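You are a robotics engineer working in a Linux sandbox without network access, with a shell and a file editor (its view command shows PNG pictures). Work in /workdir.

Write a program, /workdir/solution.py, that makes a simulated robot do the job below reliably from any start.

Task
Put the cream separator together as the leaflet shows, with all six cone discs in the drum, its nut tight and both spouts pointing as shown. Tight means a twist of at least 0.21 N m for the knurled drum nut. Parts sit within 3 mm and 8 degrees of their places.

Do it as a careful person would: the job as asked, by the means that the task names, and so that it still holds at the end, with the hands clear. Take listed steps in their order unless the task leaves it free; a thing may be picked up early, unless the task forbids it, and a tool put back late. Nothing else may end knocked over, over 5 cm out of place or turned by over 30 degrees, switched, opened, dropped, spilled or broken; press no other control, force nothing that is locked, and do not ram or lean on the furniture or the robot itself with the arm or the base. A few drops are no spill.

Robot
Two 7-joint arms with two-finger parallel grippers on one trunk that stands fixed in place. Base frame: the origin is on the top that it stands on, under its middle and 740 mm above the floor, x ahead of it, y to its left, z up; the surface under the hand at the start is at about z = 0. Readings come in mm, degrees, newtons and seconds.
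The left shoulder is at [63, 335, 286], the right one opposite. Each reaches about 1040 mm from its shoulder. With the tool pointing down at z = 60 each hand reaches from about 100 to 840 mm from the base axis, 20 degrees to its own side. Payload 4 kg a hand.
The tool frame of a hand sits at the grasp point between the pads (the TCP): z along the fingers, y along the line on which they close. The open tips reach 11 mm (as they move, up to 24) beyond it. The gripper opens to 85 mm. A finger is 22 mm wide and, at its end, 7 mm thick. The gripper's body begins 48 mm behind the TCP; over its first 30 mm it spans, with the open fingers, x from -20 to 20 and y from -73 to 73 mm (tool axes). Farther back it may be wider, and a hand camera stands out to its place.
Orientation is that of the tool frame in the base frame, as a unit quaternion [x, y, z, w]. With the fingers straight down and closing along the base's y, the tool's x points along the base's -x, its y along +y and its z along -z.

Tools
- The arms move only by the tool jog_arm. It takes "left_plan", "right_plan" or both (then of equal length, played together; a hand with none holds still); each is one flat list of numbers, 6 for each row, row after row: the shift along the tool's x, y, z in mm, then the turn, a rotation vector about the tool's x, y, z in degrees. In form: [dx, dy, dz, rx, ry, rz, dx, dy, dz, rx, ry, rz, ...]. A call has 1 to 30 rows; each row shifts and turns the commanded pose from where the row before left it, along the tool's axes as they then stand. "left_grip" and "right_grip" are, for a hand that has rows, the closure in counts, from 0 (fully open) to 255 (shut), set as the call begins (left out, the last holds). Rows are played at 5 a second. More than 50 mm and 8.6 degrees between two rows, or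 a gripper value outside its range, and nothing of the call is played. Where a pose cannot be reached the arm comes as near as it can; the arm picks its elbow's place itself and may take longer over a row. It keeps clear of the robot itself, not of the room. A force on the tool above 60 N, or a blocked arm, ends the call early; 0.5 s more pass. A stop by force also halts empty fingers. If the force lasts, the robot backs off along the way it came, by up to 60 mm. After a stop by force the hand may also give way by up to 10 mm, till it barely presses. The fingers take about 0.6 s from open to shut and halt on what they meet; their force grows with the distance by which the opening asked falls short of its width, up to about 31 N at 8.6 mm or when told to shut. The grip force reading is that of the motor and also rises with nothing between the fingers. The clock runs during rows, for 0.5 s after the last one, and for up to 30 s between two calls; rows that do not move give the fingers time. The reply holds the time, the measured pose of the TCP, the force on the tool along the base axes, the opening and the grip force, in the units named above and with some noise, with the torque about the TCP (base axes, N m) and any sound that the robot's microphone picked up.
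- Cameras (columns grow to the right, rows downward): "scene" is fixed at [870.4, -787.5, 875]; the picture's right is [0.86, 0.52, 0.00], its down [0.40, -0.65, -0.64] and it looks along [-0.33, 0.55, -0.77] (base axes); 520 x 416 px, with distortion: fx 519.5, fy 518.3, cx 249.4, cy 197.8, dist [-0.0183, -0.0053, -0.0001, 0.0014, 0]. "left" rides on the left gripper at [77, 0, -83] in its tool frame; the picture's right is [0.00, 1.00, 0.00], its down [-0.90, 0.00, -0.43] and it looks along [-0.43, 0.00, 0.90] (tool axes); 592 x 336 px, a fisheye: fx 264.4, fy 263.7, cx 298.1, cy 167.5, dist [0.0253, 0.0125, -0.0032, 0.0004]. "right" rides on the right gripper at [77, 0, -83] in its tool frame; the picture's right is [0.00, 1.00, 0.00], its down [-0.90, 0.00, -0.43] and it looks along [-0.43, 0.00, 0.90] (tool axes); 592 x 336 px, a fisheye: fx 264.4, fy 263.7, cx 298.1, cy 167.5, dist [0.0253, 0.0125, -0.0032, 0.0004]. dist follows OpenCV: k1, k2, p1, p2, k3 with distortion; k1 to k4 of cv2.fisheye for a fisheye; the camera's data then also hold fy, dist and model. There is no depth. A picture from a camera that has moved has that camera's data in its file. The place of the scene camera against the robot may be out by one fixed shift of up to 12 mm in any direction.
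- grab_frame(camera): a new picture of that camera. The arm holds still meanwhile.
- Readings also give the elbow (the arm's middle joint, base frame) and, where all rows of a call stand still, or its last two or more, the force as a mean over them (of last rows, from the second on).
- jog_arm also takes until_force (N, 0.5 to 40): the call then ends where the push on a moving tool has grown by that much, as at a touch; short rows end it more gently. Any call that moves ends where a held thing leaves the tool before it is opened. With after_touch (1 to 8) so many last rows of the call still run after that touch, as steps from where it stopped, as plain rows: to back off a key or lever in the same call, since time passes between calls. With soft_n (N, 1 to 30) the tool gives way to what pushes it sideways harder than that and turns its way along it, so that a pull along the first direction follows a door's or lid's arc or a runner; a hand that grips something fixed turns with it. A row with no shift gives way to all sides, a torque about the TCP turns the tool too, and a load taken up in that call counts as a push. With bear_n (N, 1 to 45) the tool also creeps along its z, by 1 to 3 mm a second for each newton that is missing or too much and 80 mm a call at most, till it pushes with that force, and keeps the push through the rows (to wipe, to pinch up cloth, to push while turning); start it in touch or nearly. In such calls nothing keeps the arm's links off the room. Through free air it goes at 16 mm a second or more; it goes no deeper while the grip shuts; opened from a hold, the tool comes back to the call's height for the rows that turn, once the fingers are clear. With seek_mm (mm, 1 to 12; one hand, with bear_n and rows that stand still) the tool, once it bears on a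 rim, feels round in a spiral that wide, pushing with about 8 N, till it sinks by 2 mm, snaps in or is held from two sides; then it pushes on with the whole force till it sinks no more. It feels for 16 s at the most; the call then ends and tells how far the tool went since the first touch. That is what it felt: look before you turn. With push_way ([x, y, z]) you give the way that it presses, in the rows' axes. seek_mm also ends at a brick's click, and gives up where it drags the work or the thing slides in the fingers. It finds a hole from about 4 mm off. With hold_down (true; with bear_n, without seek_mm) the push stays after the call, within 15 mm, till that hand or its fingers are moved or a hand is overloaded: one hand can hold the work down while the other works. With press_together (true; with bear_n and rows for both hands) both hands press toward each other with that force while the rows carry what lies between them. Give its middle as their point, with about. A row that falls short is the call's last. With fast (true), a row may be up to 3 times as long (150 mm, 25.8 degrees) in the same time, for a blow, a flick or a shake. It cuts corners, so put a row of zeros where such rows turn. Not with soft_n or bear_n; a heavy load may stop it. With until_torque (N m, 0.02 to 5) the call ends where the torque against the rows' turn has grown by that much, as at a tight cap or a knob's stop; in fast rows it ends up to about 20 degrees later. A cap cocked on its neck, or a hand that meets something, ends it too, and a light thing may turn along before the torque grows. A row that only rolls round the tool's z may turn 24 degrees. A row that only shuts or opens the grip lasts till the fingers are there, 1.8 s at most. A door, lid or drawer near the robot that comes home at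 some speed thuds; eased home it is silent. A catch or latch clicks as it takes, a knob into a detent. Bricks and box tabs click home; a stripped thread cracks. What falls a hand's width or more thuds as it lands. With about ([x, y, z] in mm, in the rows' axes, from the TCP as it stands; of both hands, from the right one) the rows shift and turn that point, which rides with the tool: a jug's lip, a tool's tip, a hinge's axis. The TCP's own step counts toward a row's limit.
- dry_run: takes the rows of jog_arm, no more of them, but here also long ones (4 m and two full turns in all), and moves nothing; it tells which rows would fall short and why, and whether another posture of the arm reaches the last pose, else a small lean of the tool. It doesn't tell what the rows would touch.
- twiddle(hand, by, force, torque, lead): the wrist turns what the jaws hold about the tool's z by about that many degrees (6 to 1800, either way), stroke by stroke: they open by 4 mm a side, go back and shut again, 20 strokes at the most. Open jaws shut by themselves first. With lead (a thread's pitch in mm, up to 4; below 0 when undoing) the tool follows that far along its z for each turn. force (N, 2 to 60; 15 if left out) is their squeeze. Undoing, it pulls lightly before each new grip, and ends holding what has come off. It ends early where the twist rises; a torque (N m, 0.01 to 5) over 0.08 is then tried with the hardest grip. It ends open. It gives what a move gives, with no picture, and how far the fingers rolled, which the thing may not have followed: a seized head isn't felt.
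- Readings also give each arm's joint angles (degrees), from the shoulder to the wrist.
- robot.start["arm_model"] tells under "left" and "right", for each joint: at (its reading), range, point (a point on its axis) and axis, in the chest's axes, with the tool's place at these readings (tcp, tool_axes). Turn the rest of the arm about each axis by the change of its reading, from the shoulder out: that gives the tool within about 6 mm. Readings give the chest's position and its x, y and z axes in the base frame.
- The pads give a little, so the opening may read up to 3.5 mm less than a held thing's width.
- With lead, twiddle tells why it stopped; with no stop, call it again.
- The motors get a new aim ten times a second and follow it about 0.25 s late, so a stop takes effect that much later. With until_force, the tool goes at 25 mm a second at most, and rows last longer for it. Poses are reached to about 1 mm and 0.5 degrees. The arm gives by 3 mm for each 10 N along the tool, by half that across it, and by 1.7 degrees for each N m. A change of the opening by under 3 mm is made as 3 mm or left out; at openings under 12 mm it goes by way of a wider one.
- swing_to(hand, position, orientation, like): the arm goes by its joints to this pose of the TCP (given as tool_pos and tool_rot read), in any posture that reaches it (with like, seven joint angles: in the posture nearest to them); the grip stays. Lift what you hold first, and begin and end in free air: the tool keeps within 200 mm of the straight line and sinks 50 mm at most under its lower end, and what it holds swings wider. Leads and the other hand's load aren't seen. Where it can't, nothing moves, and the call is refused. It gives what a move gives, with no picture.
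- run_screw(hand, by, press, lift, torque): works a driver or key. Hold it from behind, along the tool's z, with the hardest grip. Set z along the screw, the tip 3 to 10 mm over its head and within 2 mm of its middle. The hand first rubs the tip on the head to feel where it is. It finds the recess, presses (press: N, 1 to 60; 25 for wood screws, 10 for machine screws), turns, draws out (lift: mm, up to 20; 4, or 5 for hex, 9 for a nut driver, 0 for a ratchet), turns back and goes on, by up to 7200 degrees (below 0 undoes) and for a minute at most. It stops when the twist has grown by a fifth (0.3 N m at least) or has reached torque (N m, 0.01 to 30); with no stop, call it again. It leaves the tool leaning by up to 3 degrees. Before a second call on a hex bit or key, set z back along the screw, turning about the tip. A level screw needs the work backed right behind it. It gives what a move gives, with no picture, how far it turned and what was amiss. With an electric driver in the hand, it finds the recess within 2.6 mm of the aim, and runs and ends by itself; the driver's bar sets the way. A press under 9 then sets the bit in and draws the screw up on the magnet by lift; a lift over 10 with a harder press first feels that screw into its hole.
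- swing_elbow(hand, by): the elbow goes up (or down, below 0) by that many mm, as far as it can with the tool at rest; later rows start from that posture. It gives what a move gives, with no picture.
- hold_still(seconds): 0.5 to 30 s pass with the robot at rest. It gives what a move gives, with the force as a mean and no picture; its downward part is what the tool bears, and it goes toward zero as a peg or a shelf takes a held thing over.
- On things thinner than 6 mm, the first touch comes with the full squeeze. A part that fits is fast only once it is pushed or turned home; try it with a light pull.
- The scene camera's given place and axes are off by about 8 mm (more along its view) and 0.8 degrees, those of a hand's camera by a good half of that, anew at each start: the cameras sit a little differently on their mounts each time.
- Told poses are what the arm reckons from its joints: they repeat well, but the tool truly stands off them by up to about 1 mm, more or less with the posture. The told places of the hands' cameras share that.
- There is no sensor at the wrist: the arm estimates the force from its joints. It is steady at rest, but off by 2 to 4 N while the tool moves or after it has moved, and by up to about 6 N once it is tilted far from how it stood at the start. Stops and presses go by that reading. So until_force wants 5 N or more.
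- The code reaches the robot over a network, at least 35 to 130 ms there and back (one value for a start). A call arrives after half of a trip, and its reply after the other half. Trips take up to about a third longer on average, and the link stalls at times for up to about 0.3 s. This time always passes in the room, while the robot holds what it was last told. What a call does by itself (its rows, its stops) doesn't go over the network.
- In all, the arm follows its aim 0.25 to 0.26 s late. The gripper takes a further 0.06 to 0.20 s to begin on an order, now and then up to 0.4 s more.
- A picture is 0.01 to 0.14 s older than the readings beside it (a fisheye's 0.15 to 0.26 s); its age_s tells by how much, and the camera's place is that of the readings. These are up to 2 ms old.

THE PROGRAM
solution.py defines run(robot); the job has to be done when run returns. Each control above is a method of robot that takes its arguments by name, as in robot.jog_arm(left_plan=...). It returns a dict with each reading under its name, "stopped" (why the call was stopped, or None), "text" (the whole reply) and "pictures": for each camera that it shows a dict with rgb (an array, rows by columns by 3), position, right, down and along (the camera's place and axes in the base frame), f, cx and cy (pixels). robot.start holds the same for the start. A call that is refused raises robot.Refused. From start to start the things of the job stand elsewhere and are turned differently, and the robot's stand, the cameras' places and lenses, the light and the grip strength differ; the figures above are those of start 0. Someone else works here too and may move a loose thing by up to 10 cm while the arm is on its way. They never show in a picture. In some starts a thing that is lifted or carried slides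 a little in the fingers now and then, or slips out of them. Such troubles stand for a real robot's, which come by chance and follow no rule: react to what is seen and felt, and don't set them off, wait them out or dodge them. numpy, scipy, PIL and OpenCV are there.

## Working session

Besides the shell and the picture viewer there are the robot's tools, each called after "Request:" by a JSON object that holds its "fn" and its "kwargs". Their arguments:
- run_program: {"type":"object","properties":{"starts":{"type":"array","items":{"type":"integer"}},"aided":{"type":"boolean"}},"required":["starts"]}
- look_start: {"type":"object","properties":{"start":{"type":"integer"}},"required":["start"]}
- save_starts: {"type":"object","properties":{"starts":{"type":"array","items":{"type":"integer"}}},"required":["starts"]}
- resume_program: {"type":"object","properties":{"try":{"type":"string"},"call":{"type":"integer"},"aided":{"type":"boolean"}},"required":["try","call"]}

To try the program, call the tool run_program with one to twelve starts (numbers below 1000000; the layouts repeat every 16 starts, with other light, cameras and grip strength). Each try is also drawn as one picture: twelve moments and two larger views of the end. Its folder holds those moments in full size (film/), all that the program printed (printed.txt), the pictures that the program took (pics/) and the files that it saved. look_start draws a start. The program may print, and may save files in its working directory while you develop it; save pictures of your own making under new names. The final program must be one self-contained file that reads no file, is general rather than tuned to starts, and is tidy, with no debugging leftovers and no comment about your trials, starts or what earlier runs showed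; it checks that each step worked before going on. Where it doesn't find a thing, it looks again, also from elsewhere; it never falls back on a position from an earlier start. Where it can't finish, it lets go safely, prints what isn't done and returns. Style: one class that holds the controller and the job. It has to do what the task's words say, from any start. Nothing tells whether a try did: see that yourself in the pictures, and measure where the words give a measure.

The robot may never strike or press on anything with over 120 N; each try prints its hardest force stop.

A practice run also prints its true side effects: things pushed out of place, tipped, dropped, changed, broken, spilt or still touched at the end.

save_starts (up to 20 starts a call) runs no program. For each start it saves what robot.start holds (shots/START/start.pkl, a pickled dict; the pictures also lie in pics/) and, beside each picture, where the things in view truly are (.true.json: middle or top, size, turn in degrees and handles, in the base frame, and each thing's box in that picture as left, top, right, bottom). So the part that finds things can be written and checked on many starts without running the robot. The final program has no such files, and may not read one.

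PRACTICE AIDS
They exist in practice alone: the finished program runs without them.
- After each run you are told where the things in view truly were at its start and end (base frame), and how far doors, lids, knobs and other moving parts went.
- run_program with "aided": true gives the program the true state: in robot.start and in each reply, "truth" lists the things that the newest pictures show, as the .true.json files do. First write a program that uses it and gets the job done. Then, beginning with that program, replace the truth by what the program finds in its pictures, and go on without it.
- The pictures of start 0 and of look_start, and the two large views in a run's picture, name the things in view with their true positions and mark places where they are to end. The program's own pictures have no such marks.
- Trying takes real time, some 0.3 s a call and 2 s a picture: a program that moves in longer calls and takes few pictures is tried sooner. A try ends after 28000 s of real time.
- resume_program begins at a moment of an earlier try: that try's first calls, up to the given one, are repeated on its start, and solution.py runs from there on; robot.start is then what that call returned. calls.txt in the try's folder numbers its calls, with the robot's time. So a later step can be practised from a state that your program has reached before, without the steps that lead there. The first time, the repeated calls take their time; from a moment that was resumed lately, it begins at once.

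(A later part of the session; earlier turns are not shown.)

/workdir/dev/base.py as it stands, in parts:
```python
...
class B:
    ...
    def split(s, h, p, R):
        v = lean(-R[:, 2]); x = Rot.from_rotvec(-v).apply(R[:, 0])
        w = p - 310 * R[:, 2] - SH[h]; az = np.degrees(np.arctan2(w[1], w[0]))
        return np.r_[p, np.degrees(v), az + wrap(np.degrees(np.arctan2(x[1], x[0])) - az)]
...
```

Request:
{"fn": "run_program", "kwargs": {"starts": [259,260,261,262,263,264,265,266,267,268,269,270]}}

```text
start 259: the program ran to its end; ended at 749 s after 383 calls; force stops 0; side effects: none; picture: runs/069_start259/film.png
truly, at the start (base frame, mm): separator stand middle [510.0, -180.0, 62.0], turned 89.0 degrees; crank middle [442.0, 52.0, 21.0], turned 101.0 degrees; drum bottom middle [668.0, -244.0, 42.0], turned -31.0 degrees; sealing ring middle [520.0, -403.0, 24.0], turned 88.0 degrees; cone disc middle [677.0, -494.0, 29.0], turned 88.0 degrees; cone disc middle [680.0, -409.0, 29.0], turned 88.0 degrees; cone disc middle [683.0, -324.0, 29.0], turned 88.0 degrees; cone disc middle [597.0, -491.0, 29.0], turned 88.0 degrees; cone disc middle [600.0, -406.0, 29.0], turned 88.0 degrees; cone disc middle [603.0, -321.0, 29.0], turned 88.0 degrees; drum hood middle [523.0, -318.0, 35.0], turned 88.0 degrees; skim milk spout middle [643.0, 117.0, 44.0], turned 51.0 degrees; cream spout middle [538.0, 104.0, 31.0], turned 151.0 degrees; float chamber middle [607.0, 360.0, 27.0], turned 111.0 degrees; float middle [523.0, -599.0, 14.0], turned 124.0 degrees; milk tank middle [430.0, 218.0, 53.0], turned 101.0 degrees
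truly, at the end (base frame, mm): separator stand middle [511.0, -180.0, 62.0], turned 88.0 degrees; crank middle [513.0, -108.0, 47.0], turned 88.0 degrees; skim milk spout middle [528.0, -206.0, 134.0], turned 88.0 degrees; cream spout middle [530.0, -179.0, 183.0], turned 87.0 degrees; float chamber middle [511.0, -191.0, 219.0], turned 81.0 degrees; float middle [511.0, -191.0, 224.0], turned 172.0 degrees; milk tank middle [511.0, -191.0, 277.0], turned 69.0 degrees; tap rod middle [512.0, -191.0, 293.0], turned 93.0 degrees; left separator board middle [560.0, -404.0, 22.0], turned 88.0 degrees; separator leaflet middle [241.0, -424.0, 133.0], turned 91.0 degrees; right separator board middle [526.0, 160.0, 5.0], turned 101.0 degrees
17 fitted; finished ; t 749.1 ['skim milk spout needed another grip.', 'float chamber is no longer where it was.']

start 260: the program ran to its end; ended at 718 s after 381 calls; force stops 0; side effects: none; picture: runs/069_start260/film.png
truly, at the start (base frame, mm): separator stand middle [520.0, -75.0, 62.0], turned 90.0 degrees; crank middle [423.0, 149.0, 21.0], turned 88.0 degrees; drum bottom middle [471.0, -413.0, 52.0], turned 47.0 degrees; sealing ring middle [515.0, -321.0, 24.0], turned 90.0 degrees; cone disc middle [676.0, -406.0, 29.0], turned 90.0 degrees; cone disc middle [675.0, -321.0, 29.0], turned 90.0 degrees; cone disc middle [675.0, -236.0, 29.0], turned 90.0 degrees; cone disc middle [596.0, -406.0, 29.0], turned 90.0 degrees; cone disc middle [595.0, -321.0, 29.0], turned 90.0 degrees; cone disc middle [595.0, -236.0, 29.0], turned 90.0 degrees; drum hood middle [673.0, -75.0, 25.0], turned 31.0 degrees; skim milk spout middle [632.0, 171.0, 44.0], turned 38.0 degrees; cream spout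 middle [527.0, 180.0, 31.0], turned 138.0 degrees; float chamber middle [653.0, 369.0, 31.0], turned -144.0 degrees; float middle [410.0, -288.0, 24.0], turned 84.0 degrees; milk tank middle [446.0, 314.0, 53.0], turned 88.0 degrees
truly, at the end (base frame, mm): separator stand middle [520.0, -75.0, 62.0], turned 90.0 degrees; skim milk spout middle [539.0, -99.0, 134.0], turned 90.0 degrees; cream spout middle [539.0, -73.0, 183.0], turned 90.0 degrees; float chamber middle [520.0, -86.0, 219.0], turned 173.0 degrees; milk tank middle [520.0, -86.0, 277.0], turned 30.0 degrees; tap rod middle [519.0, -86.0, 293.0], turned 104.0 degrees; separator leaflet middle [248.0, -360.0, 133.0], turned 87.0 degrees; left separator board middle [555.0, -321.0, 22.0], turned 90.0 degrees; right separator board middle [527.0, 237.0, 5.0], turned 88.0 degrees
17 fitted; finished ; t 717.7 []

start 261: the program ran to its end; ended at 764 s after 397 calls; force stops 0; side effects: none; picture: runs/069_start261/film.png
truly, at the start (base frame, mm): separator stand middle [509.0, -79.0, 62.0], turned 93.0 degrees; crank middle [431.0, 138.0, 21.0], turned 92.0 degrees; drum bottom middle [401.0, -429.0, 52.0], turned 8.0 degrees; sealing ring middle [505.0, -320.0, 24.0], turned 90.0 degrees; cone disc middle [665.0, -405.0, 29.0], turned 90.0 degrees; cone disc middle [665.0, -320.0, 29.0], turned 90.0 degrees; cone disc middle [665.0, -235.0, 29.0], turned 90.0 degrees; cone disc middle [585.0, -405.0, 29.0], turned 90.0 degrees; cone disc middle [585.0, -320.0, 29.0], turned 90.0 degrees; cone disc middle [585.0, -235.0, 29.0], turned 90.0 degrees; drum hood middle [691.0, -108.0, 25.0], turned 127.0 degrees; skim milk spout middle [638.0, 174.0, 44.0], turned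 42.0 degrees; cream spout middle [533.0, 175.0, 31.0], turned 142.0 degrees; float chamber middle [632.0, 433.0, 26.0], turned 9.0 degrees; float middle [498.0, -436.0, 24.0], turned 54.0 degrees; milk tank middle [491.0, 398.0, 51.0], turned 5.0 degrees
truly, at the end (base frame, mm): separator stand middle [510.0, -79.0, 62.0], turned 93.0 degrees; crank middle [505.0, -6.0, 47.0], turned 93.0 degrees; skim milk spout middle [530.0, -102.0, 134.0], turned 93.0 degrees; cream spout middle [528.0, -76.0, 183.0], turned 93.0 degrees; float chamber middle [509.0, -90.0, 219.0], turned -47.0 degrees; milk tank middle [509.0, -91.0, 277.0], turned -52.0 degrees; tap rod middle [509.0, -92.0, 293.0], turned 105.0 degrees; separator leaflet middle [240.0, -353.0, 133.0], turned 89.0 degrees; left separator board middle [545.0, -320.0, 22.0], turned 90.0 degrees; right separator board middle [529.0, 232.0, 5.0], turned 92.0 degrees
17 fitted; finished ; t 764.2 ['cream spout is no longer where it was.', 'tap was not quite in its place.']

start 262: the program ran to its end; ended at 710 s after 363 calls; force stops 0; side effects: none; picture: runs/069_start262/film.png
truly, at the start (base frame, mm): separator stand middle [523.0, -171.0, 62.0], turned 81.0 degrees; crank middle [425.0, 33.0, 21.0], turned 92.0 degrees; drum bottom middle [484.0, -522.0, 52.0], turned -19.0 degrees; sealing ring middle [508.0, -421.0, 24.0], turned 91.0 degrees; cone disc middle [670.0, -502.0, 29.0], turned 91.0 degrees; cone disc middle [668.0, -417.0, 29.0], turned 91.0 degrees; cone disc middle [666.0, -332.0, 29.0], turned 91.0 degrees; cone disc middle [590.0, -504.0, 29.0], turned 91.0 degrees; cone disc middle [588.0, -419.0, 29.0], turned 91.0 degrees; cone disc middle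 [586.0, -334.0, 29.0], turned 91.0 degrees; drum hood middle [561.0, -638.0, 25.0], turned 35.0 degrees; skim milk spout middle [632.0, 70.0, 44.0], turned 42.0 degrees; cream spout middle [527.0, 71.0, 31.0], turned 142.0 degrees; float chamber middle [647.0, 316.0, 27.0], turned 11.0 degrees; float middle [388.0, -141.0, 14.0], turned 142.0 degrees; milk tank middle [396.0, 271.0, 53.0], turned -57.0 degrees
truly, at the end (base frame, mm): separator stand middle [523.0, -171.0, 62.0], turned 81.0 degrees; crank middle [535.0, -99.0, 47.0], turned 81.0 degrees; skim milk spout middle [538.0, -197.0, 134.0], turned 81.0 degrees; cream spout middle [542.0, -172.0, 183.0], turned 80.0 degrees; float chamber middle [522.0, -181.0, 219.0], turned -22.0 degrees; milk tank middle [523.0, -181.0, 277.0], turned -84.0 degrees; tap rod middle [523.0, -180.0, 293.0], turned 101.0 degrees; left separator board middle [548.0, -420.0, 22.0], turned 91.0 degrees; separator leaflet middle [243.0, -410.0, 133.0], turned 82.0 degrees; right separator board middle [523.0, 128.0, 5.0], turned 92.0 degrees
17 fitted; finished ; t 709.7 ['skim milk spout needed another grip.']

start 263: the program ran to its end; ended at 704 s after 390 calls; force stops 0; side effects: none; picture: runs/069_start263/film.png
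truly, at the start (base frame, mm): separator stand middle [520.0, -75.0, 62.0], turned 104.0 degrees; crank middle [442.0, 171.0, 21.0], turned 88.0 degrees; drum bottom middle [570.0, -479.0, 42.0], turned 50.0 degrees; sealing ring middle [507.0, -311.0, 24.0], turned 87.0 degrees; cone disc middle [662.0, -405.0, 29.0], turned 87.0 degrees; cone disc middle [667.0, -320.0, 29.0], turned 87.0 degrees; cone disc middle [672.0, -236.0, 29.0], turned 87.0 degrees; cone disc middle [582.0, -401.0, 29.0], turned 87.0 degrees; cone disc middle [587.0, -316.0, 29.0], turned 87.0 degrees; cone disc middle [592.0, -231.0, 29.0], turned 87.0 degrees; drum hood middle [356.0, 37.0, 25.0], turned 137.0 degrees; skim milk spout middle [652.0, 191.0, 44.0], turned 38.0 degrees; cream spout middle [547.0, 201.0, 31.0], turned 138.0 degrees; float chamber middle [654.0, 438.0, 27.0], turned 12.0 degrees; float middle [397.0, -291.0, 24.0], turned -55.0 degrees; milk tank middle [478.0, 402.0, 53.0], turned 86.0 degrees
truly, at the end (base frame, mm): separator stand middle [541.0, -73.0, 62.0], turned 102.0 degrees; crank middle [526.0, -2.0, 47.0], turned 102.0 degrees; skim milk spout middle [565.0, -94.0, 134.0], turned 102.0 degrees; cream spout middle [559.0, -67.0, 183.0], turned 102.0 degrees; float chamber middle [543.0, -84.0, 219.0], turned -27.0 degrees; milk tank middle [543.0, -84.0, 277.0], turned 14.0 degrees; tap rod middle [544.0, -84.0, 293.0], turned 102.0 degrees; separator leaflet middle [246.0, -366.0, 133.0], turned 88.0 degrees; left separator board middle [547.0, -314.0, 22.0], turned 87.0 degrees; right separator board middle [547.0, 258.0, 5.0], turned 88.0 degrees
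17 fitted; finished ; t 704.4 ['stand needed more room.', 'tap was not quite in its place.']

start 264: the program ran to its end; ended at 706 s after 369 calls; force stops 0; side effects: none; picture: runs/069_start264/film.png
truly, at the start (base frame, mm): separator stand middle [537.0, -175.0, 62.0], turned 83.0 degrees; crank middle [435.0, 71.0, 21.0], turned 86.0 degrees; drum bottom middle [422.0, -587.0, 42.0], turned 158.0 degrees; sealing ring middle [508.0, -410.0, 24.0], turned 88.0 degrees; cone disc middle [666.0, -499.0, 29.0], turned 88.0 degrees; cone disc middle [668.0, -414.0, 29.0], turned 88.0 degrees; cone disc middle [670.0, -329.0, 29.0], turned 88.0 degrees; cone disc middle [586.0, -497.0, 29.0], turned 88.0 degrees; cone disc middle [588.0, -412.0, 29.0], turned 88.0 degrees; cone disc middle [591.0, -327.0, 29.0], turned 88.0 degrees; drum hood middle [679.0, -78.0, 25.0], turned 128.0 degrees; skim milk spout middle [645.0, 82.0, 44.0], turned 36.0 degrees; cream spout middle [541.0, 96.0, 31.0], turned 136.0 degrees; float chamber middle [713.0, 323.0, 26.0], turned -91.0 degrees; float middle [505.0, -600.0, 14.0], turned -81.0 degrees; milk tank middle [503.0, 311.0, 53.0], turned -126.0 degrees
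truly, at the end (base frame, mm): separator stand middle [537.0, -175.0, 62.0], turned 83.0 degrees; crank middle [546.0, -103.0, 47.0], turned 83.0 degrees; skim milk spout middle [553.0, -201.0, 134.0], turned 83.0 degrees; cream spout middle [555.0, -176.0, 183.0], turned 81.0 degrees; float chamber middle [535.0, -186.0, 219.0], turned -92.0 degrees; milk tank middle [536.0, -186.0, 277.0], turned 114.0 degrees; tap rod middle [536.0, -186.0, 293.0], turned 107.0 degrees; separator leaflet middle [250.0, -432.0, 133.0], turned 92.0 degrees; left separator board middle [548.0, -411.0, 22.0], turned 88.0 degrees; right separator board middle [543.0, 153.0, 5.0], turned 86.0 degrees
17 fitted; finished ; t 705.9 ['skim milk spout needed another grip.']

start 265: the program ran to its end; ended at 827 s after 447 calls; force stops 0; side effects: none; picture: runs/069_start265/film.png
truly, at the start (base frame, mm): separator stand middle [517.0, -174.0, 62.0], turned 96.0 degrees; crank middle [461.0, 62.0, 21.0], turned 89.0 degrees; drum bottom middle [497.0, -504.0, 52.0], turned 86.0 degrees; sealing ring middle [503.0, -419.0, 24.0], turned 86.0 degrees; cone disc middle [657.0, -515.0, 29.0], turned 86.0 degrees; cone disc middle [663.0, -430.0, 29.0], turned 86.0 degrees; cone disc middle [669.0, -346.0, 29.0], turned 86.0 degrees; cone disc middle [577.0, -510.0, 29.0], turned 86.0 degrees; cone disc middle [583.0, -425.0, 29.0], turned 86.0 degrees; cone disc middle [589.0, -340.0, 29.0], turned 86.0 degrees; drum hood middle [509.0, -335.0, 35.0], turned 86.0 degrees; skim milk spout middle [670.0, 87.0, 44.0], turned 39.0 degrees; cream spout middle [565.0, 94.0, 31.0], turned 139.0 degrees; float chamber middle [707.0, 335.0, 27.0], turned 86.0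 degrees; float middle [417.0, -527.0, 24.0], turned -153.0 degrees; milk tank middle [560.0, 334.0, 49.0], turned 172.0 degrees
truly, at the end (base frame, mm): separator stand middle [517.0, -174.0, 62.0], turned 95.0 degrees; crank middle [510.0, -101.0, 47.0], turned 95.0 degrees; skim milk spout middle [539.0, -196.0, 134.0], turned 95.0 degrees; cream spout middle [535.0, -171.0, 183.0], turned 94.0 degrees; float chamber middle [518.0, -185.0, 219.0], turned 71.0 degrees; milk tank middle [517.0, -185.0, 277.0], turned -179.0 degrees; tap rod middle [518.0, -185.0, 293.0], turned 104.0 degrees; left separator board middle [543.0, -422.0, 22.0], turned 86.0 degrees; separator leaflet middle [246.0, -433.0, 133.0], turned 90.0 degrees; right separator board middle [564.0, 151.0, 5.0], turned 89.0 degrees
17 fitted; finished ; t 826.6 ['drum hood left the fingers.', 'skim milk spout needed another grip.', 'tap was not quite in its place.', 'tap was not quite in its place.']

start 266: the program ran to its end; ended at 778 s after 426 calls; force stops 0; side effects: none; picture: runs/069_start266/film.png
truly, at the start (base frame, mm): separator stand middle [520.0, -75.0, 62.0], turned 90.0 degrees; crank middle [429.0, 167.0, 21.0], turned 84.0 degrees; drum bottom middle [512.0, -469.0, 42.0], turned 102.0 degrees; sealing ring middle [502.0, -313.0, 24.0], turned 89.0 degrees; cone disc middle [661.0, -400.0, 29.0], turned 89.0 degrees; cone disc middle [662.0, -315.0, 29.0], turned 89.0 degrees; cone disc middle [664.0, -230.0, 29.0], turned 89.0 degrees; cone disc middle [581.0, -399.0, 29.0], turned 89.0 degrees; cone disc middle [582.0, -314.0, 29.0], turned 89.0 degrees; cone disc middle [584.0, -229.0, 29.0], turned 89.0 degrees; drum hood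 middle [676.0, -90.0, 25.0], turned 121.0 degrees; skim milk spout middle [640.0, 173.0, 44.0], turned 34.0 degrees; cream spout middle [536.0, 190.0, 31.0], turned 134.0 degrees; float chamber middle [621.0, 381.0, 31.0], turned 175.0 degrees; float middle [597.0, -486.0, 14.0], turned 27.0 degrees; milk tank middle [468.0, 393.0, 53.0], turned -117.0 degrees
truly, at the end (base frame, mm): separator stand middle [559.0, -59.0, 62.0], turned 95.0 degrees; crank middle [553.0, 13.0, 47.0], turned 95.0 degrees; skim milk spout middle [580.0, -82.0, 134.0], turned 96.0 degrees; cream spout middle [578.0, -55.0, 183.0], turned 95.0 degrees; float chamber middle [559.0, -70.0, 219.0], turned 123.0 degrees; milk tank middle [559.0, -70.0, 277.0], turned 172.0 degrees; tap rod middle [560.0, -71.0, 293.0], turned 103.0 degrees; separator leaflet middle [245.0, -381.0, 133.0], turned 89.0 degrees; left separator board middle [542.0, -313.0, 22.0], turned 89.0 degrees; right separator board middle [540.0, 247.0, 5.0], turned 84.0 degrees
17 fitted; finished ; t 777.9 ['crank met something on its way down.', 'stand needed more room.', 'stand needed more room.']

start 267: the program ran to its end; ended at 673 s after 369 calls; force stops 0; side effects: none; picture: runs/069_start267/film.png
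truly, at the start (base frame, mm): separator stand middle [520.0, -75.0, 62.0], turned 90.0 degrees; crank middle [453.0, 138.0, 21.0], turned 93.0 degrees; drum bottom middle [545.0, -500.0, 42.0], turned 56.0 degrees; sealing ring middle [505.0, -320.0, 24.0], turned 90.0 degrees; cone disc middle [665.0, -405.0, 29.0], turned 90.0 degrees; cone disc middle [665.0, -320.0, 29.0], turned 90.0 degrees; cone disc middle [665.0, -235.0, 29.0], turned 90.0 degrees; cone disc middle [585.0, -405.0, 29.0], turned 90.0 degrees; cone disc middle [585.0, -320.0, 29.0], turned 90.0 degrees; cone disc middle [585.0, -235.0, 29.0], turned 90.0 degrees; drum hood middle [505.0, -235.0, 35.0], turned 90.0 degrees; skim milk spout middle [696.0, -83.0, 34.0], turned -133.0 degrees; cream spout middle [556.0, 177.0, 31.0], turned 143.0 degrees; float chamber middle [712.0, 273.0, 31.0], turned -62.0 degrees; float middle [429.0, -481.0, 14.0], turned 57.0 degrees; milk tank middle [509.0, 418.0, 48.0], turned 122.0 degrees
truly, at the end (base frame, mm): separator stand middle [520.0, -75.0, 62.0], turned 90.0 degrees; crank middle [521.0, -2.0, 47.0], turned 90.0 degrees; skim milk spout middle [538.0, -99.0, 134.0], turned 89.0 degrees; cream spout middle [539.0, -73.0, 183.0], turned 89.0 degrees; float chamber middle [520.0, -86.0, 219.0], turned -106.0 degrees; milk tank middle [520.0, -85.0, 277.0], turned 53.0 degrees; tap rod middle [519.0, -85.0, 293.0], turned 103.0 degrees; separator leaflet middle [263.0, -387.0, 133.0], turned 88.0 degrees; left separator board middle [545.0, -320.0, 22.0], turned 90.0 degrees; right separator board middle [551.0, 233.0, 5.0], turned 93.0 degrees
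17 fitted; finished ; t 672.5 []

start 268: the program ran to its end; ended at 698 s after 376 calls; force stops 0; side effects: none; picture: runs/069_start268/film.png
truly, at the start (base frame, mm): separator stand middle [529.0, 26.0, 62.0], turned 86.0 degrees; crank middle [430.0, 251.0, 21.0], turned 90.0 degrees; drum bottom middle [574.0, -398.0, 42.0], turned -52.0 degrees; sealing ring middle [505.0, -220.0, 24.0], turned 90.0 degrees; cone disc middle [665.0, -305.0, 29.0], turned 90.0 degrees; cone disc middle [665.0, -220.0, 29.0], turned 90.0 degrees; cone disc middle [665.0, -135.0, 29.0], turned 90.0 degrees; cone disc middle [585.0, -305.0, 29.0], turned 90.0 degrees; cone disc middle [585.0, -220.0, 29.0], turned 90.0 degrees; cone disc middle [585.0, -135.0, 29.0], turned 90.0 degrees; drum hood middle [364.0, 94.0, 25.0], turned 24.0 degrees; skim milk spout middle [639.0, 279.0, 44.0], turned 40.0 degrees; cream spout middle [534.0, 285.0, 31.0], turned 140.0 degrees; float chamber middle [680.0, 491.0, 28.0], turned -143.0 degrees; float middle [455.0, -382.0, 14.0], turned 14.0 degrees; milk tank middle [477.0, 480.0, 53.0], turned 8.0 degrees
truly, at the end (base frame, mm): separator stand middle [529.0, 26.0, 62.0], turned 86.0 degrees; crank middle [535.0, 98.0, 47.0], turned 86.0 degrees; skim milk spout middle [547.0, 1.0, 134.0], turned 86.0 degrees; cream spout middle [548.0, 27.0, 183.0], turned 86.0 degrees; float chamber middle [527.0, 15.0, 219.0], turned 170.0 degrees; milk tank middle [528.0, 15.0, 277.0], turned -60.0 degrees; tap rod middle [529.0, 14.0, 293.0], turned 114.0 degrees; right separator board middle [532.0, 342.0, 5.0], turned 90.0 degrees; separator leaflet middle [245.0, -240.0, 133.0], turned 98.0 degrees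; left separator board middle [545.0, -220.0, 22.0], turned 90.0 degrees
17 fitted; finished ; t 698.4 ['tap was not quite in its place.']

start 269: the program ran to its end; ended at 1223 s after 522 calls; force stops 1, the hardest at 60 N; side effects: none; picture: runs/069_start269/film.png
truly, at the start (base frame, mm): separator stand middle [520.0, -175.0, 62.0], turned 90.0 degrees; crank middle [434.0, 34.0, 21.0], turned 92.0 degrees; drum bottom middle [513.0, -603.0, 42.0], turned -6.0 degrees; sealing ring middle [503.0, -447.0, 24.0], turned 96.0 degrees; cone disc middle [671.0, -515.0, 29.0], turned 96.0 degrees; cone disc middle [663.0, -430.0, 29.0], turned 96.0 degrees; cone disc middle [654.0, -345.0, 29.0], turned 96.0 degrees; cone disc middle [592.0, -523.0, 29.0], turned 96.0 degrees; cone disc middle [583.0, -438.0, 29.0], turned 96.0 degrees; cone disc middle [574.0, -354.0, 29.0], turned 96.0 degrees; drum hood middle [686.0, -139.0, 25.0], turned -30.0 degrees; skim milk spout middle [642.0, 68.0, 44.0], turned 42.0 degrees; cream spout middle [537.0, 71.0, 31.0], turned 142.0 degrees; float chamber middle [682.0, 230.0, 31.0], turned 77.0 degrees; float middle [649.0, -255.0, 14.0], turned -116.0 degrees; milk tank middle [383.0, 281.0, 49.0], turned -129.0 degrees
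truly, at the end (base frame, mm): separator stand middle [543.0, -189.0, 62.0], turned 100.0 degrees; crank middle [531.0, -118.0, 47.0], turned 100.0 degrees; skim milk spout middle [565.0, -211.0, 134.0], turned 99.0 degrees; cream spout middle [562.0, -184.0, 183.0], turned 100.0 degrees; float chamber middle [545.0, -200.0, 219.0], turned 41.0 degrees; float middle [649.0, -255.0, 14.0], turned -116.0 degrees; milk tank middle [383.0, 281.0, 49.0], turned -129.0 degrees; tap rod middle [415.0, -370.0, 57.0], turned 96.0 degrees; left separator board middle [543.0, -442.0, 22.0], turned 96.0 degrees; separator leaflet middle [241.0, -479.0, 133.0], turned 91.0 degrees; right separator board middle [533.0, 128.0, 5.0], turned 92.0 degrees
14 fitted; finished ; t 1223.1 ['crank left the fingers.', 'stand has been moved.', 'skim milk spout needed another grip.', 'and can take the float as it lies.', 'and can take the float as it lies.', 'and can take the float as it lies.', 'and can take the float as it lies.', 'and can take the float as it lies.', 'and can take the float as it lies.', 'and can take the float as it lies.', 'and can take the float as it lies.', 'and can take the float as it lies.', 'and can take the float as it lies.', 'and can take the float as it lies.', 'and can take the float as it lies.', 'and can take the float as it lies.', 'and can take the float as it lies.', ' step failed too often.']

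start 270: the program ran to its end; ended at 773 s after 402 calls; force stops 0; side effects: none; picture: runs/069_start270/film.png
truly, at the start (base frame, mm): separator stand middle [518.0, -127.0, 62.0], turned 96.0 degrees; crank middle [435.0, 108.0, 21.0], turned 83.0 degrees; drum bottom middle [626.0, -534.0, 42.0], turned -5.0 degrees; sealing ring middle [502.0, -350.0, 24.0], turned 89.0 degrees; cone disc middle [661.0, -437.0, 29.0], turned 89.0 degrees; cone disc middle [662.0, -352.0, 29.0], turned 89.0 degrees; cone disc middle [663.0, -267.0, 29.0], turned 89.0 degrees; cone disc middle [581.0, -436.0, 29.0], turned 89.0 degrees; cone disc middle [582.0, -351.0, 29.0], turned 89.0 degrees; cone disc middle [583.0, -266.0, 29.0], turned 89.0 degrees; drum hood middle [655.0, -55.0, 25.0], turned 144.0 degrees; skim milk spout middle [646.0, 112.0, 44.0], turned 33.0 degrees; cream spout middle [543.0, 130.0, 31.0], turned 133.0 degrees; float chamber middle [627.0, 319.0, 31.0], turned -99.0 degrees; float middle [437.0, -549.0, 14.0], turned -179.0 degrees; milk tank middle [447.0, 362.0, 51.0], turned -58.0 degrees
truly, at the end (base frame, mm): separator stand middle [518.0, -127.0, 62.0], turned 96.0 degrees; crank middle [510.0, -54.0, 47.0], turned 96.0 degrees; skim milk spout middle [539.0, -149.0, 134.0], turned 96.0 degrees; cream spout middle [536.0, -123.0, 183.0], turned 95.0 degrees; float chamber middle [518.0, -138.0, 219.0], turned -115.0 degrees; milk tank middle [518.0, -137.0, 277.0], turned -78.0 degrees; tap rod middle [518.0, -138.0, 293.0], turned 98.0 degrees; separator leaflet middle [244.0, -384.0, 133.0], turned 88.0 degrees; left separator board middle [541.0, -350.0, 22.0], turned 89.0 degrees; right separator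 board middle [547.0, 186.0, 5.0], turned 83.0 degrees
17 fitted; finished ; t 773.0 ['skim milk spout needed another grip.', 'float is no longer where it was.']
```

```bash
cd /workdir/dev; grep -n "force on\|Trying\|DRAG\|dragged\|NO PLAN\|!\[" ../runs/069_start269/log.txt | cut -c1-220 | head -120
```

```text
35:   ![38] stopped in row 4 (left hand): the held thing left the tool; the commanded pose is now the measured one
36:Trying again: the crank left the fingers.
54:   ![68] stopped in row 9 (right hand): touch
61:   ![72] right hand out of reach, approached as far as the arm can: row 4 (row 4: joint 4, 6 at its end (1 is at the shoulder); short by 36.0 mm and 7.0 degrees)
63:   ![73] stopped (right hand): the force on the tool passed its limit at 60 N (the readings are from after the stop); the commanded pose is now the measured one
74:Trying again: the stand has been moved.
81:   ![89] stopped in row 5 (right hand): touch
201:   ![245] stopped in row 5 (right hand): touch
205:   ![295] fingers rolled: 171.0 | strokes: 3 | stopped: the twist at the wrist rose to the torque asked for
206:   ![298] fingers rolled: 49.0 | strokes: 2 | stopped: the twist at the wrist rose to the torque asked for
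220:   ![309] stopped in row 6 (left hand): touch
222:Trying again: the skim milk spout needed another grip.
268:  NO PLAN
269:Trying again: no hand can take the float as it lies.
279:  NO PLAN
280:  DRAG 0
281:  dragged r pos [680.0, -272.7, 139.2] open 84.7 0.2 q [1, 64, 3, 30, -11, 98, -22] elb -3 n 377
282:Trying again: no hand can take the float as it lies.
292:  NO PLAN
293:  DRAG 0
294:  dragged r pos [679.6, -272.1, 137.8] open 84.7 0.1 q [2, 64, 4, 30, -12, 98, -22] elb -3 n 389
295:Trying again: no hand can take the float as it lies.
305:  NO PLAN
306:  DRAG 0
307:  dragged r pos [679.4, -271.8, 137.1] open 84.7 0.0 q [2, 64, 5, 30, -12, 98, -22] elb -2 n 401
308:Trying again: no hand can take the float as it lies.
318:  NO PLAN
319:  DRAG 0
320:  dragged r pos [679.2, -271.6, 137.4] open 84.7 0.0 q [2, 64, 5, 30, -13, 98, -22] elb -4 n 413
321:Trying again: no hand can take the float as it lies.
331:  NO PLAN
332:  DRAG 0
333:  dragged r pos [680.3, -271.5, 138.6] open 84.7 0.0 q [2, 65, 7, 29, -14, 99, -22] elb -4 n 425
334:Trying again: no hand can take the float as it lies.
344:  NO PLAN
345:  DRAG 0
346:  dragged r pos [680.2, -271.8, 138.2] open 84.7 0.0 q [2, 64, 7, 31, -14, 98, -21] elb -3 n 437
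347:Trying again: no hand can take the float as it lies.
357:  NO PLAN
358:  DRAG 0
359:  dragged r pos [679.9, -272.4, 137.4] open 84.7 0.0 q [3, 64, 7, 30, -14, 98, -21] elb -4 n 449
360:Trying again: no hand can take the float as it lies.
370:  NO PLAN
371:  DRAG 0
372:  dragged r pos [679.9, -271.8, 137.3] open 84.7 0.2 q [3, 65, 9, 30, -16, 99, -21] elb -3 n 461
373:Trying again: no hand can take the float as it lies.
383:  NO PLAN
384:  DRAG 0
385:  dragged r pos [679.5, -272.7, 138.3] open 84.7 0.1 q [3, 65, 9, 30, -16, 99, -21] elb -3 n 473
386:Trying again: no hand can take the float as it lies.
396:  NO PLAN
397:  DRAG 0
398:  dragged r pos [679.4, -273.1, 136.7] open 84.7 0.1 q [3, 64, 11, 31, -17, 98, -20] elb -4 n 485
399:Trying again: no hand can take the float as it lies.
409:  NO PLAN
410:  DRAG 0
411:  dragged r pos [679.5, -271.9, 138.4] open 84.7 0.1 q [4, 64, 12, 30, -18, 99, -20] elb -5 n 497
412:Trying again: no hand can take the float as it lies.
422:  NO PLAN
423:  DRAG 0
424:  dragged r pos [680.2, -272.4, 138.3] open 84.7 0.0 q [4, 65, 13, 30, -19, 99, -20] elb -3 n 509
425:Trying again: no hand can take the float as it lies.
435:  NO PLAN
436:  DRAG 0
437:  dragged r pos [679.5, -273.1, 138.0] open 84.7 0.1 q [4, 64, 13, 30, -19, 99, -19] elb -4 n 521
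438:Trying again: no hand can take the float as it lies.
```

View /workdir/runs/069_start269/film.png

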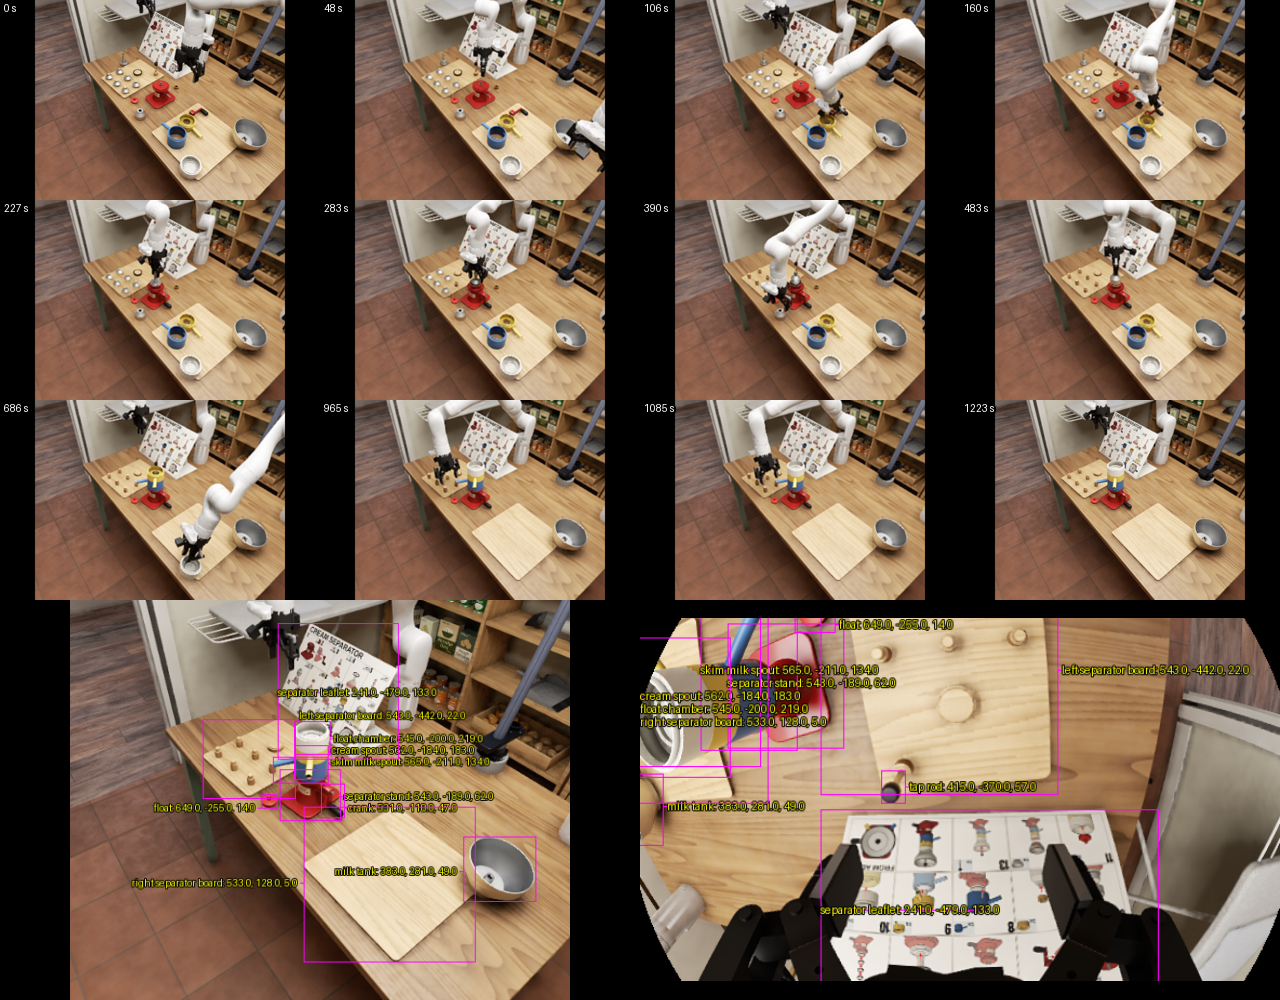

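```bash
cd /workdir/dev; sed -n 25,90p ../runs/069_start269/log.txt | cut -c1-260; sed -n 262,282p ../runs/069_start269/log.txt | cut -c1-200; cat p4_arm.py
```

```text
  fit drum bottom 0.71 [ 512.7 -602.3    0. ] z[ 0. -0.] yaw 0.0
  fit drum nut 0.64 [ 382.4 -204.9    0. ] z[-0.  0.] yaw -135.0
== snap 29 t=66.0 cpu=50 survey
-- 0 crank
  plan left merit 52.4 wide 26 grip 7.9/21 lean 90 [439.   21.   42.6] z[-26.9  -1.2] yaw 2.5
  fit crank 0.89 [461.6   0.3  20.7] z[-1.9 57.3] yaw -178.1
  moved 1.0  loc p0032_l_crank []
  push short -0.0 off [ 0.5 -0.9 -0. ] F [-0.5, -1.0, 0.2] n 34
  shut 8.2
  picked l pos [440.0, 20.4, 76.0] open 8.2 21.6 q [24, 56, -11, 68, -6, 79, -31] elb -4 n 37
   ![38] stopped in row 4 (left hand): the held thing left the tool; the commanded pose is now the measured one
Trying again: the crank left the fingers.
  trouble l pos [457.9, -7.7, 107.1] open 0.0 17.6 q [24, 43, -26, 87, 21, 54, -57] elb -14 n 38
    []
== snap 38 t=110.5 cpu=51 trouble
-- 0 crank
  HUNT [487. -28.  97.]
  anyhow e18 0.79 [453.  14.  22.] tilt 91
  anyhow e10 0.75 [453.  14.  21.] tilt 90
  examined 0.75 p0054_l_crank
  found [484.3 -11.3  20.9] z[-2.8 57.2] yaw -177.2 tilt 90 []
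  plan right merit 47.9 wide 26 grip 7.9/21 lean 90 [458.5   8.2  42.6] z[-20.7  -0.8] yaw 2.9
  moved 0.3  loc p0057_r_crank []
  push short -0.0 off [ 0.3  0.  -0. ] F [0.5, 0.2, -0.6] n 59
  shut 8.2
  picked r pos [459.3, 8.6, 74.7] open 8.2 21.7 q [33, 55, 0, 65, -11, 77, -26] elb 1 n 61
  push short -0.9 off [-1.7 -1.1 -0.9] F [1.6, -0.4, -1.4] n 64
  held 0.70 d [ 0.1 -0.7  0.3] [ 0.1 -0.9 -0.1] open 8.2 p0065_r_crank [] [518.3 -89.1  78.5]
  stand 0.65 d [ 0.5 -0.1  0.2] drift [0. 0.] yaw 90.1 []
   ![68] stopped in row 9 (right hand): touch
  push short 1.9 off [-0.7  1.9 -0.4] F [2.6, 0.8, -2.0] n 68
  stand 0.67 d [ 0.2  0.  -0.1] drift [0.1 0. ] yaw 90.3 []
  check 0.66 [ 0.  -0.1  0.7] z[2.3 0.1] yaw 0.3 misfit 1.5 abs [ 0.  50.7] p0071_r_crank []
== snap 71 t=185.8 cpu=62 crank
-- 1 drum bottom
  plan right merit 53.5 wide 34 grip 16/57 lean 0 [ 512.7 -602.3   81.6] z[-0.  0.] yaw -30.0
   ![72] right hand out of reach, approached as far as the arm can: row 4 (row 4: joint 4, 6 at its end (1 is at the shoulder); short by 36.0 mm and 7.0 degrees)
  unfold r pos [469.5, -141.6, 152.9] open 19.7 0.1 q [10, 68, -70, 145, -60, -117, 26] elb -168 n 72
   ![73] stopped (right hand): the force on the tool passed its limit at 60 N (the readings are from after the stop); the commanded pose is now the measured one
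  unfolded r pos [548.1, -165.3, 120.5] open 24.5 0.1 q [0, 35, -33, 129, -51, -36, 21] elb -19 n 73
  unfold r pos [548.1, -165.3, 120.5] open 24.5 0.1 q [0, 35, -33, 129, -51, -36, 21] elb -19 n 73
  unfolded r pos [469.9, -450.4, 300.2] open 19.0 0.0 q [-1, 17, 20, 88, -6, 75, 23] elb -3 n 74
  fit drum bottom 0.75 [ 513.1 -602.     0. ] z[ 0. -0.] yaw 0.0
  moved 0.4  loc p0076_r_drum_bottom []
  push short -0.2 off [-0.6  0.5 -0.2] F [0.8, -0.3, -1.5] n 78
  shut 16.0
  picked r pos [512.5, -601.8, 114.0] open 16.0 21.6 q [-16, 41, 24, 85, -18, 56, 15] elb -11 n 82
  held 0.61 d [-0.2 -0.2 -0. ] [-0.1 -0.4  0. ] open 15.6 p0084_r_drum_bottom [] [ 517.3 -185.6  138.7]
  stand 0.61 d [ 24.  -13.9  -0.1] drift [0. 0.] yaw 99.8 []
Trying again: the stand has been moved.
  trouble r pos [517.7, -185.4, 221.3] open 15.6 21.4 q [26, 27, 13, 87, -6, 66, 6] elb -1 n 84
    []
== snap 84 t=214.7 cpu=64 trouble
-- 1 drum bottom
  held 0.62 d [ 0.1 -0.  -0.1] [-0.  0. -0.] open 15.6 p0086_r_drum_bottom [] [ 545.4 -200.5  139.6]
  stand 0.62 d [ 0.1 -0.1 -0. ] drift [ 0.1 -0.1] yaw 99.8 []
   ![89] stopped in row 5 (right hand): touch
  push short 11.9 off [ 1.3  0.6 11.9] F [2.2, 1.0, -0.5] n 89
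  push short 1.4 off [-0.1  0.1  1.4] F [-0.9, -1.4, 1.3] n 92
  stand 0.66 d [0.2 0.  0. ] drift [ 0.2 -0. ] yaw 99.8 []
  check 0.71 [-0.2  0.2  0.3] z[-0.1 -0.3] yaw -0.0 misfit 0.4 abs [ 0.  -0.3] p0095_r_drum_bottom []
== snap 95 t=228.0 cpu=64 drum bottom
-- 2 sealing ring
  plan right merit 53.4 wide 74 grip 56/-8 lean 0 [ 502.4 -446.4   33.4] z[-0. -0.] yaw -8.8
  fit sealing ring 0.83 [ 503.4 -446.1   21.6] z[0. 0.] yaw 6.2
  moved 1.0  loc p0097_r_sealing_ring []
  stand 0.58 d [-0.5 -0.5  0. ] drift [-0.7 -1. ] yaw 100.1 []
  push short 1.9 off [-0.5  0.   1.9] F [2.2, 0.0, 3.1] n 359
  stand 0.56 d [ 0.7 -0.8 -0. ] drift [-0.  -1.7] yaw 100.2 []
  check 0.58 [ 1.6 -0.7  1. ] z[-0.2 -0. ] yaw 0.0 misfit 2.0 abs [ 0.3 -0.1] p0364_l_float_chamber []
== snap 364 t=703.8 cpu=80 float chamber
-- 14 float
  NO PLAN
Trying again: no hand can take the float as it lies.
  trouble l pos [512.7, -221.7, 292.7] open 20.4 0.0 q [48, 48, -4, 37, 3, 77, -3] elb 2 n 364
    []
== snap 364 t=703.8 cpu=81 trouble
-- 14 float
  HUNT [ 649. -254.   -0.]
  anyhow e18 0.89 [ 649. -254.   13.] tilt 0
  anyhow e10 0.95 [ 649. -254.   11.] tilt 1
  examined 0.95 p0377_r_float
  found [ 648.8 -254.3   -0. ] z[ 0. -0.] yaw 0.0 tilt 0 []
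  NO PLAN
  DRAG 0
  dragged r pos [680.0, -272.7, 139.2] open 84.7 0.2 q [1, 64, 3, 30, -11, 98, -22] elb -3 n 377
Trying again: no hand can take the float as it lies.


# ---------------------------------------------------------------------------------- the arms

HANDS = ('right', 'left')
OTHER = {'right': 'left', 'left': 'right'}
SIDE = {'right': -1, 'left': 1}
SHOULDER = {hand: np.array([62, 335 * SIDE[hand], 286.0]) for hand in HANDS}
UPPER_ARM, FOREARM, HAND = 421, 314, 310
WIDEST, MM_PER_COUNT = 85.3, 0.3345
PARKED = {hand: shift(470, SIDE[hand] * 450, 300) @ pointing_down(0) for hand in HANDS}
PARKED_JOINTS = {hand: [-16 * SIDE[hand], 22, 0, 80, 0, 78, -16 * SIDE[hand]] for hand in HANDS}
FELL_SHORT = ('out of reach', 'would meet', 'was blocked', 'leant on')


def elbow_for(hand, tool):
    """The highest place of the elbow for a tool pose, and the wrist's place."""
    wrist = tool[:3, 3] - HAND * tool[:3, 2]
    span = wrist - SHOULDER[hand]
    length = norm(span)
    along = min((length ** 2 + UPPER_ARM ** 2 - FOREARM ** 2) / (2 * length), UPPER_ARM)
    upward = unit(Z - span * span[2] / length ** 2)
    return (SHOULDER[hand] + along * span / length + np.sqrt(UPPER_ARM ** 2 - along ** 2) * upward,
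            wrist)


def slack(hand, tool):
    """How far the arm stays within its limits at a tool pose, roughly in degrees."""
    elbow, wrist = elbow_for(hand, tool)
    length = norm(wrist - SHOULDER[hand])
    forearm = (wrist - elbow) @ tool[:3, :3]
    bend = angle_between(forearm, Z)
    twisted = abs(bearing(forearm)) if tool[2, 2] < -0.75 else 0
    from_trunk = max(wrist[0], abs(wrist[1]) - 100) - 170
    from_other_arm = min(SIDE[hand] * wrist[1], SIDE[hand] * tool[1, 3]) + 250
    return min(min(724 - length, length - 260, from_trunk, from_other_arm) / 2,
               113 - bend, bend - 12, 160 - twisted)


def twist(hand, tool):
    """How far the wrist is twisted. Under a steep lean, much twist lowers the elbow."""
    elbow, wrist = elbow_for(hand, tool)
    return abs(bearing((wrist - elbow) @ tool[:3, :3]))


def lean_of(tool):
    return angle_between(tool[:3, 2], -Z)


def outward(hand, place):
    """The bearing of a place from the shoulder: the yaw at which the wrist is least twisted."""
    return bearing(place - SHOULDER[hand])


def within_reach(hand, tool, limit):
    """The tool's pose, drawn into the arm's range by up to limit if it lies beyond."""
    for _ in range(limit // 3):
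        if slack(hand, tool) > 0:
            break
        toward = SHOULDER[hand] + 480 * heading(outward(hand, tool[:3, 3])) - tool[:3, 3]
        tool = shift(3 * unit(toward * (1, 1, 0))) @ tool
    return tool


def upright(tool):
    """A pose above a hand that lies level: parking by way of it, the wrist does not flip over."""
    return shift(*tool[:2, 3], max(tool[2, 3], 300)) @ pointing_down(0)


def straight_way(hand, start, goal, step):
    """Poses from start to goal, one for each row; the wrist turns the way round that it can."""
    def coordinates(tool):
        lean = swing(-Z, tool[:3, 2])
        middle = outward(hand, elbow_for(hand, tool)[1])
        yaw = bearing((turn(-lean) @ tool)[:3, 0])
        return np.r_[tool[:3, 3], lean, middle + wrap(yaw - middle)]

    first = coordinates(start)
    change = coordinates(goal) - first
    turning = norm(change[3:6]) + abs(change[6])
    count = max(1, int(np.ceil(max(norm(change[:3]) / step, turning / 8.2))))
    return [shift(c[:3]) @ turn(c[3:6]) @ pointing_down(c[6])
            for c in first + np.outer(np.arange(1, count + 1) / count, change)]


def way_over(hand, start, goal, heights, points):
    """Poses that lead the tool, and the points that ride with it, over a height map to the goal."""
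    way = [start, *straight_way(hand, start, goal, 44)]
    needed = np.array([pose[2, 3] + 22 - headroom(heights, pose, points) for pose in way])
    needed = np.maximum(needed, np.maximum(np.r_[needed[1:], 0], np.r_[0, needed[:-1]]))
    needed = np.maximum(needed, [pose[2, 3] for pose in way])
    levels = np.minimum(np.maximum.accumulate(needed), np.maximum.accumulate(needed[::-1])[::-1])
    way = [within_reach(hand, raised(pose, level - pose[2, 3]), 12)
           for pose, level in zip(way, levels)]
    if np.abs(way[-1] - goal).max() > 0.01:
        way.append(goal)
    return way[1:] if levels[0] < start[2, 3] + 1 else way


def is_passable(hand, way):
    return all(slack(hand, pose) > -2 for pose in way)


def can_get_to(hand, tool, heights):
    """Whether an open hand can come to a pose from its parking place, and so go back too."""
    return is_passable(hand, way_over(hand, PARKED[hand], tool, heights, hand_points(85)))


def rows_along(poses):
    return [np.r_[change[:3, 3], rotation_vector(change)]
            for change in (inverse(a) @ b for a, b in zip(poses, poses[1:]))]


def rolls(angle):
    """Rows that turn the tool about its own axis."""
    count = int(abs(angle) // 20) + 1
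    return [np.r_[0, 0, 0, 0, 0, angle / count]] * count


def arm_room(heights, hand, tool):
    """How far the underside of the upper arm and the forearm stays above a height map."""
    elbow, wrist = elbow_for(hand, tool)
    upper, lower = np.linspace(SHOULDER[hand], elbow, 24)[4:], np.linspace(elbow, wrist, 12)
    return headroom(heights, shift(-58 * Z), np.vstack([upper, lower]))


def opened(grip, play=12):
    """An opening of the fingers that leaves a gripped part so much play."""
    return min(grip.width + play, WIDEST)


def hand_boxes(opening):
    """Boxes round one half of the hand, camera and wrist: two corners and a spacing of points."""
    tip, half = tip_reach(opening), opening / 2
    return [((-11, half, tip - 12), (11, half + 7, tip), 5),
            ((-14, half, tip - 30), (14, half + 15, tip - 12), 9),
            ((-20, half, -48), (20, half + 28, tip - 30), 13),
            ((-20, 0, -78), (20, 50 + 0.27 * opening, -48), 14),
            ((40, 0, -100), (92, 15, -66), 15), ((-54, 0, -122), (-40, 20, -72), 15),
            ((-40, 0, -100), (40, 40, -78), 16), ((-44, 0, -310), (44, 44, -140), 30)]


@functools.lru_cache(32)
def hand_points(opening):
    """Points all over the hand, in the tool's frame."""
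    boxes = ([np.linspace(a, b, int((b - a) / step) + 2) for a, b in zip(low, high)]
             for low, high, step in hand_boxes(opening))
    points = np.vstack([np.stack(np.meshgrid(*axes), -1).reshape(-1, 3) for axes in boxes])
    return np.vstack([points, points * (1, -1, 1)])


def fouls(opening, points, margin=0):
    """Whether the hand, coming in along its fingers, meets one of these points in its frame."""
    points = np.c_[points[:, 0], np.abs(points[:, 1]), points[:, 2]]
    return any(((points[:, :2] + margin > low[:2]).all(1) & (points - margin < high).all(1)).any()
               for low, high, _ in hand_boxes(opening))


def hands_clash(between, held_width, openings):
    """Whether a hand that comes in and shuts meets the other one, which then opens and leaves.

    between: the pose of the hand that comes, in the other one's frame.
    """
    holding = apply(inverse(between), hand_points(held_width))
    come = apply(between, hand_points(min(openings)))
    return (any(fouls(opening, holding, 3) for opening in openings)
            or any(fouls(held_width + play, come, 3) for play in (0, 12)))
```

```bash
cd /workdir/runs; python3 - <<'E'
import glob,re
for f in sorted(glob.glob('0[4-6]*/log.txt')):
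    L=open(f).read().split('\n')
    for i,l in enumerate(L):
        m=re.match(r'  unfold (.) pos \[([^\]]*)\]',l)
        if m and i>8:
            p=[float(x) for x in m[2].split(',')]
            if abs(p[1])<400 or p[2]<280: print(f[:12],l[:110],'|',L[i+1][:70],'|',L[i-1][:110])
E
echo; grep -l "passed its limit" 0[4-6]*/log.txt | while read f; do echo $f; grep -B2 -A1 "passed its limit" $f | cut -c1-170; done | head -120
```

```text
066_start248   unfold r pos [453.1, -132.1, 151.0] open 19.2 0.0 q [3, 72, -86, 144, -64, -116, 40] elb -231 n 567 |   unfolded r pos [469.9, -450.0, 300.3] open 19.2 0.1 q [-2, 17, 19, 8 |    ![567] right hand out of reach, approached as far as the arm can: row 4 (row 4: joint 4, 6 at its end (1 is
069_start269   unfold r pos [469.5, -141.6, 152.9] open 19.7 0.1 q [10, 68, -70, 145, -60, -117, 26] elb -168 n 72 |    ![73] stopped (right hand): the force on the tool passed its limit  |    ![72] right hand out of reach, approached as far as the arm can: row 4 (row 4: joint 4, 6 at its end (1 is 
069_start269   unfold r pos [548.1, -165.3, 120.5] open 24.5 0.1 q [0, 35, -33, 129, -51, -36, 21] elb -19 n 73 |   unfolded r pos [469.9, -450.4, 300.2] open 19.0 0.0 q [-1, 17, 20, 8 |   unfolded r pos [548.1, -165.3, 120.5] open 24.5 0.1 q [0, 35, -33, 129, -51, -36, 21] elb -19 n 73

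050_start135/log.txt
  found [521.1 -87.  236. ] z[-3.2 -4.6] yaw -0.7 tilt 6 ['T[519.0, -91.0, 278.0] y8.0 t6 z[225.0, 332.0]']
  stand 0.58 d [ 0.4 -0.9 -0.1] yaw 105.1 ['T[520.0, -76.0, 62.0] y104.0 t0 z[0.0, 124.0]']
   ![197] stopped in row 24 (left hand): the force on the tool passed its limit at 62 N (the readings are from after the stop); the commanded pose is now the measured one
Trying again: the left arm was stopped on its way.
062_start212/log.txt
== snap 76 t=185.6 cpu=46 trouble
  unfold l pos [757.5, 407.2, 490.0] open 8.1 29.3 q [-59, 36, -76, 85, -119, -19, 145] elb -61 n 76
   ![79] stopped (left hand): the force on the tool passed its limit at 76 N (the readings are from after the stop); the commanded pose is now the measured one
Trying again: it found no way there; nothing moved.
066_start244/log.txt
  SET DOWN
  place [400.  -75.   10.7] z[-36.8  43.9] yaw -140.0 tilt 90 tool [377.  -67.3  39.4] z[-25.7 -21.5] yaw 40.0
   ![273] stopped in row 14 (left hand): the force on the tool passed its limit at 60 N (the readings are from after the stop); the commanded pose is now the measured one
Trying again: the left arm was stopped on its way.
069_start269/log.txt
   ![72] right hand out of reach, approached as far as the arm can: row 4 (row 4: joint 4, 6 at its end (1 is at the shoulder); short by 36.0 mm and 7.0 degrees)
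  unfold r pos [469.5, -141.6, 152.9] open 19.7 0.1 q [10, 68, -70, 145, -60, -117, 26] elb -168 n 72
   ![73] stopped (right hand): the force on the tool passed its limit at 60 N (the readings are from after the stop); the commanded pose is now the measured one
  unfolded r pos [548.1, -165.3, 120.5] open 24.5 0.1 q [0, 35, -33, 129, -51, -36, 21] elb -19 n 73
```

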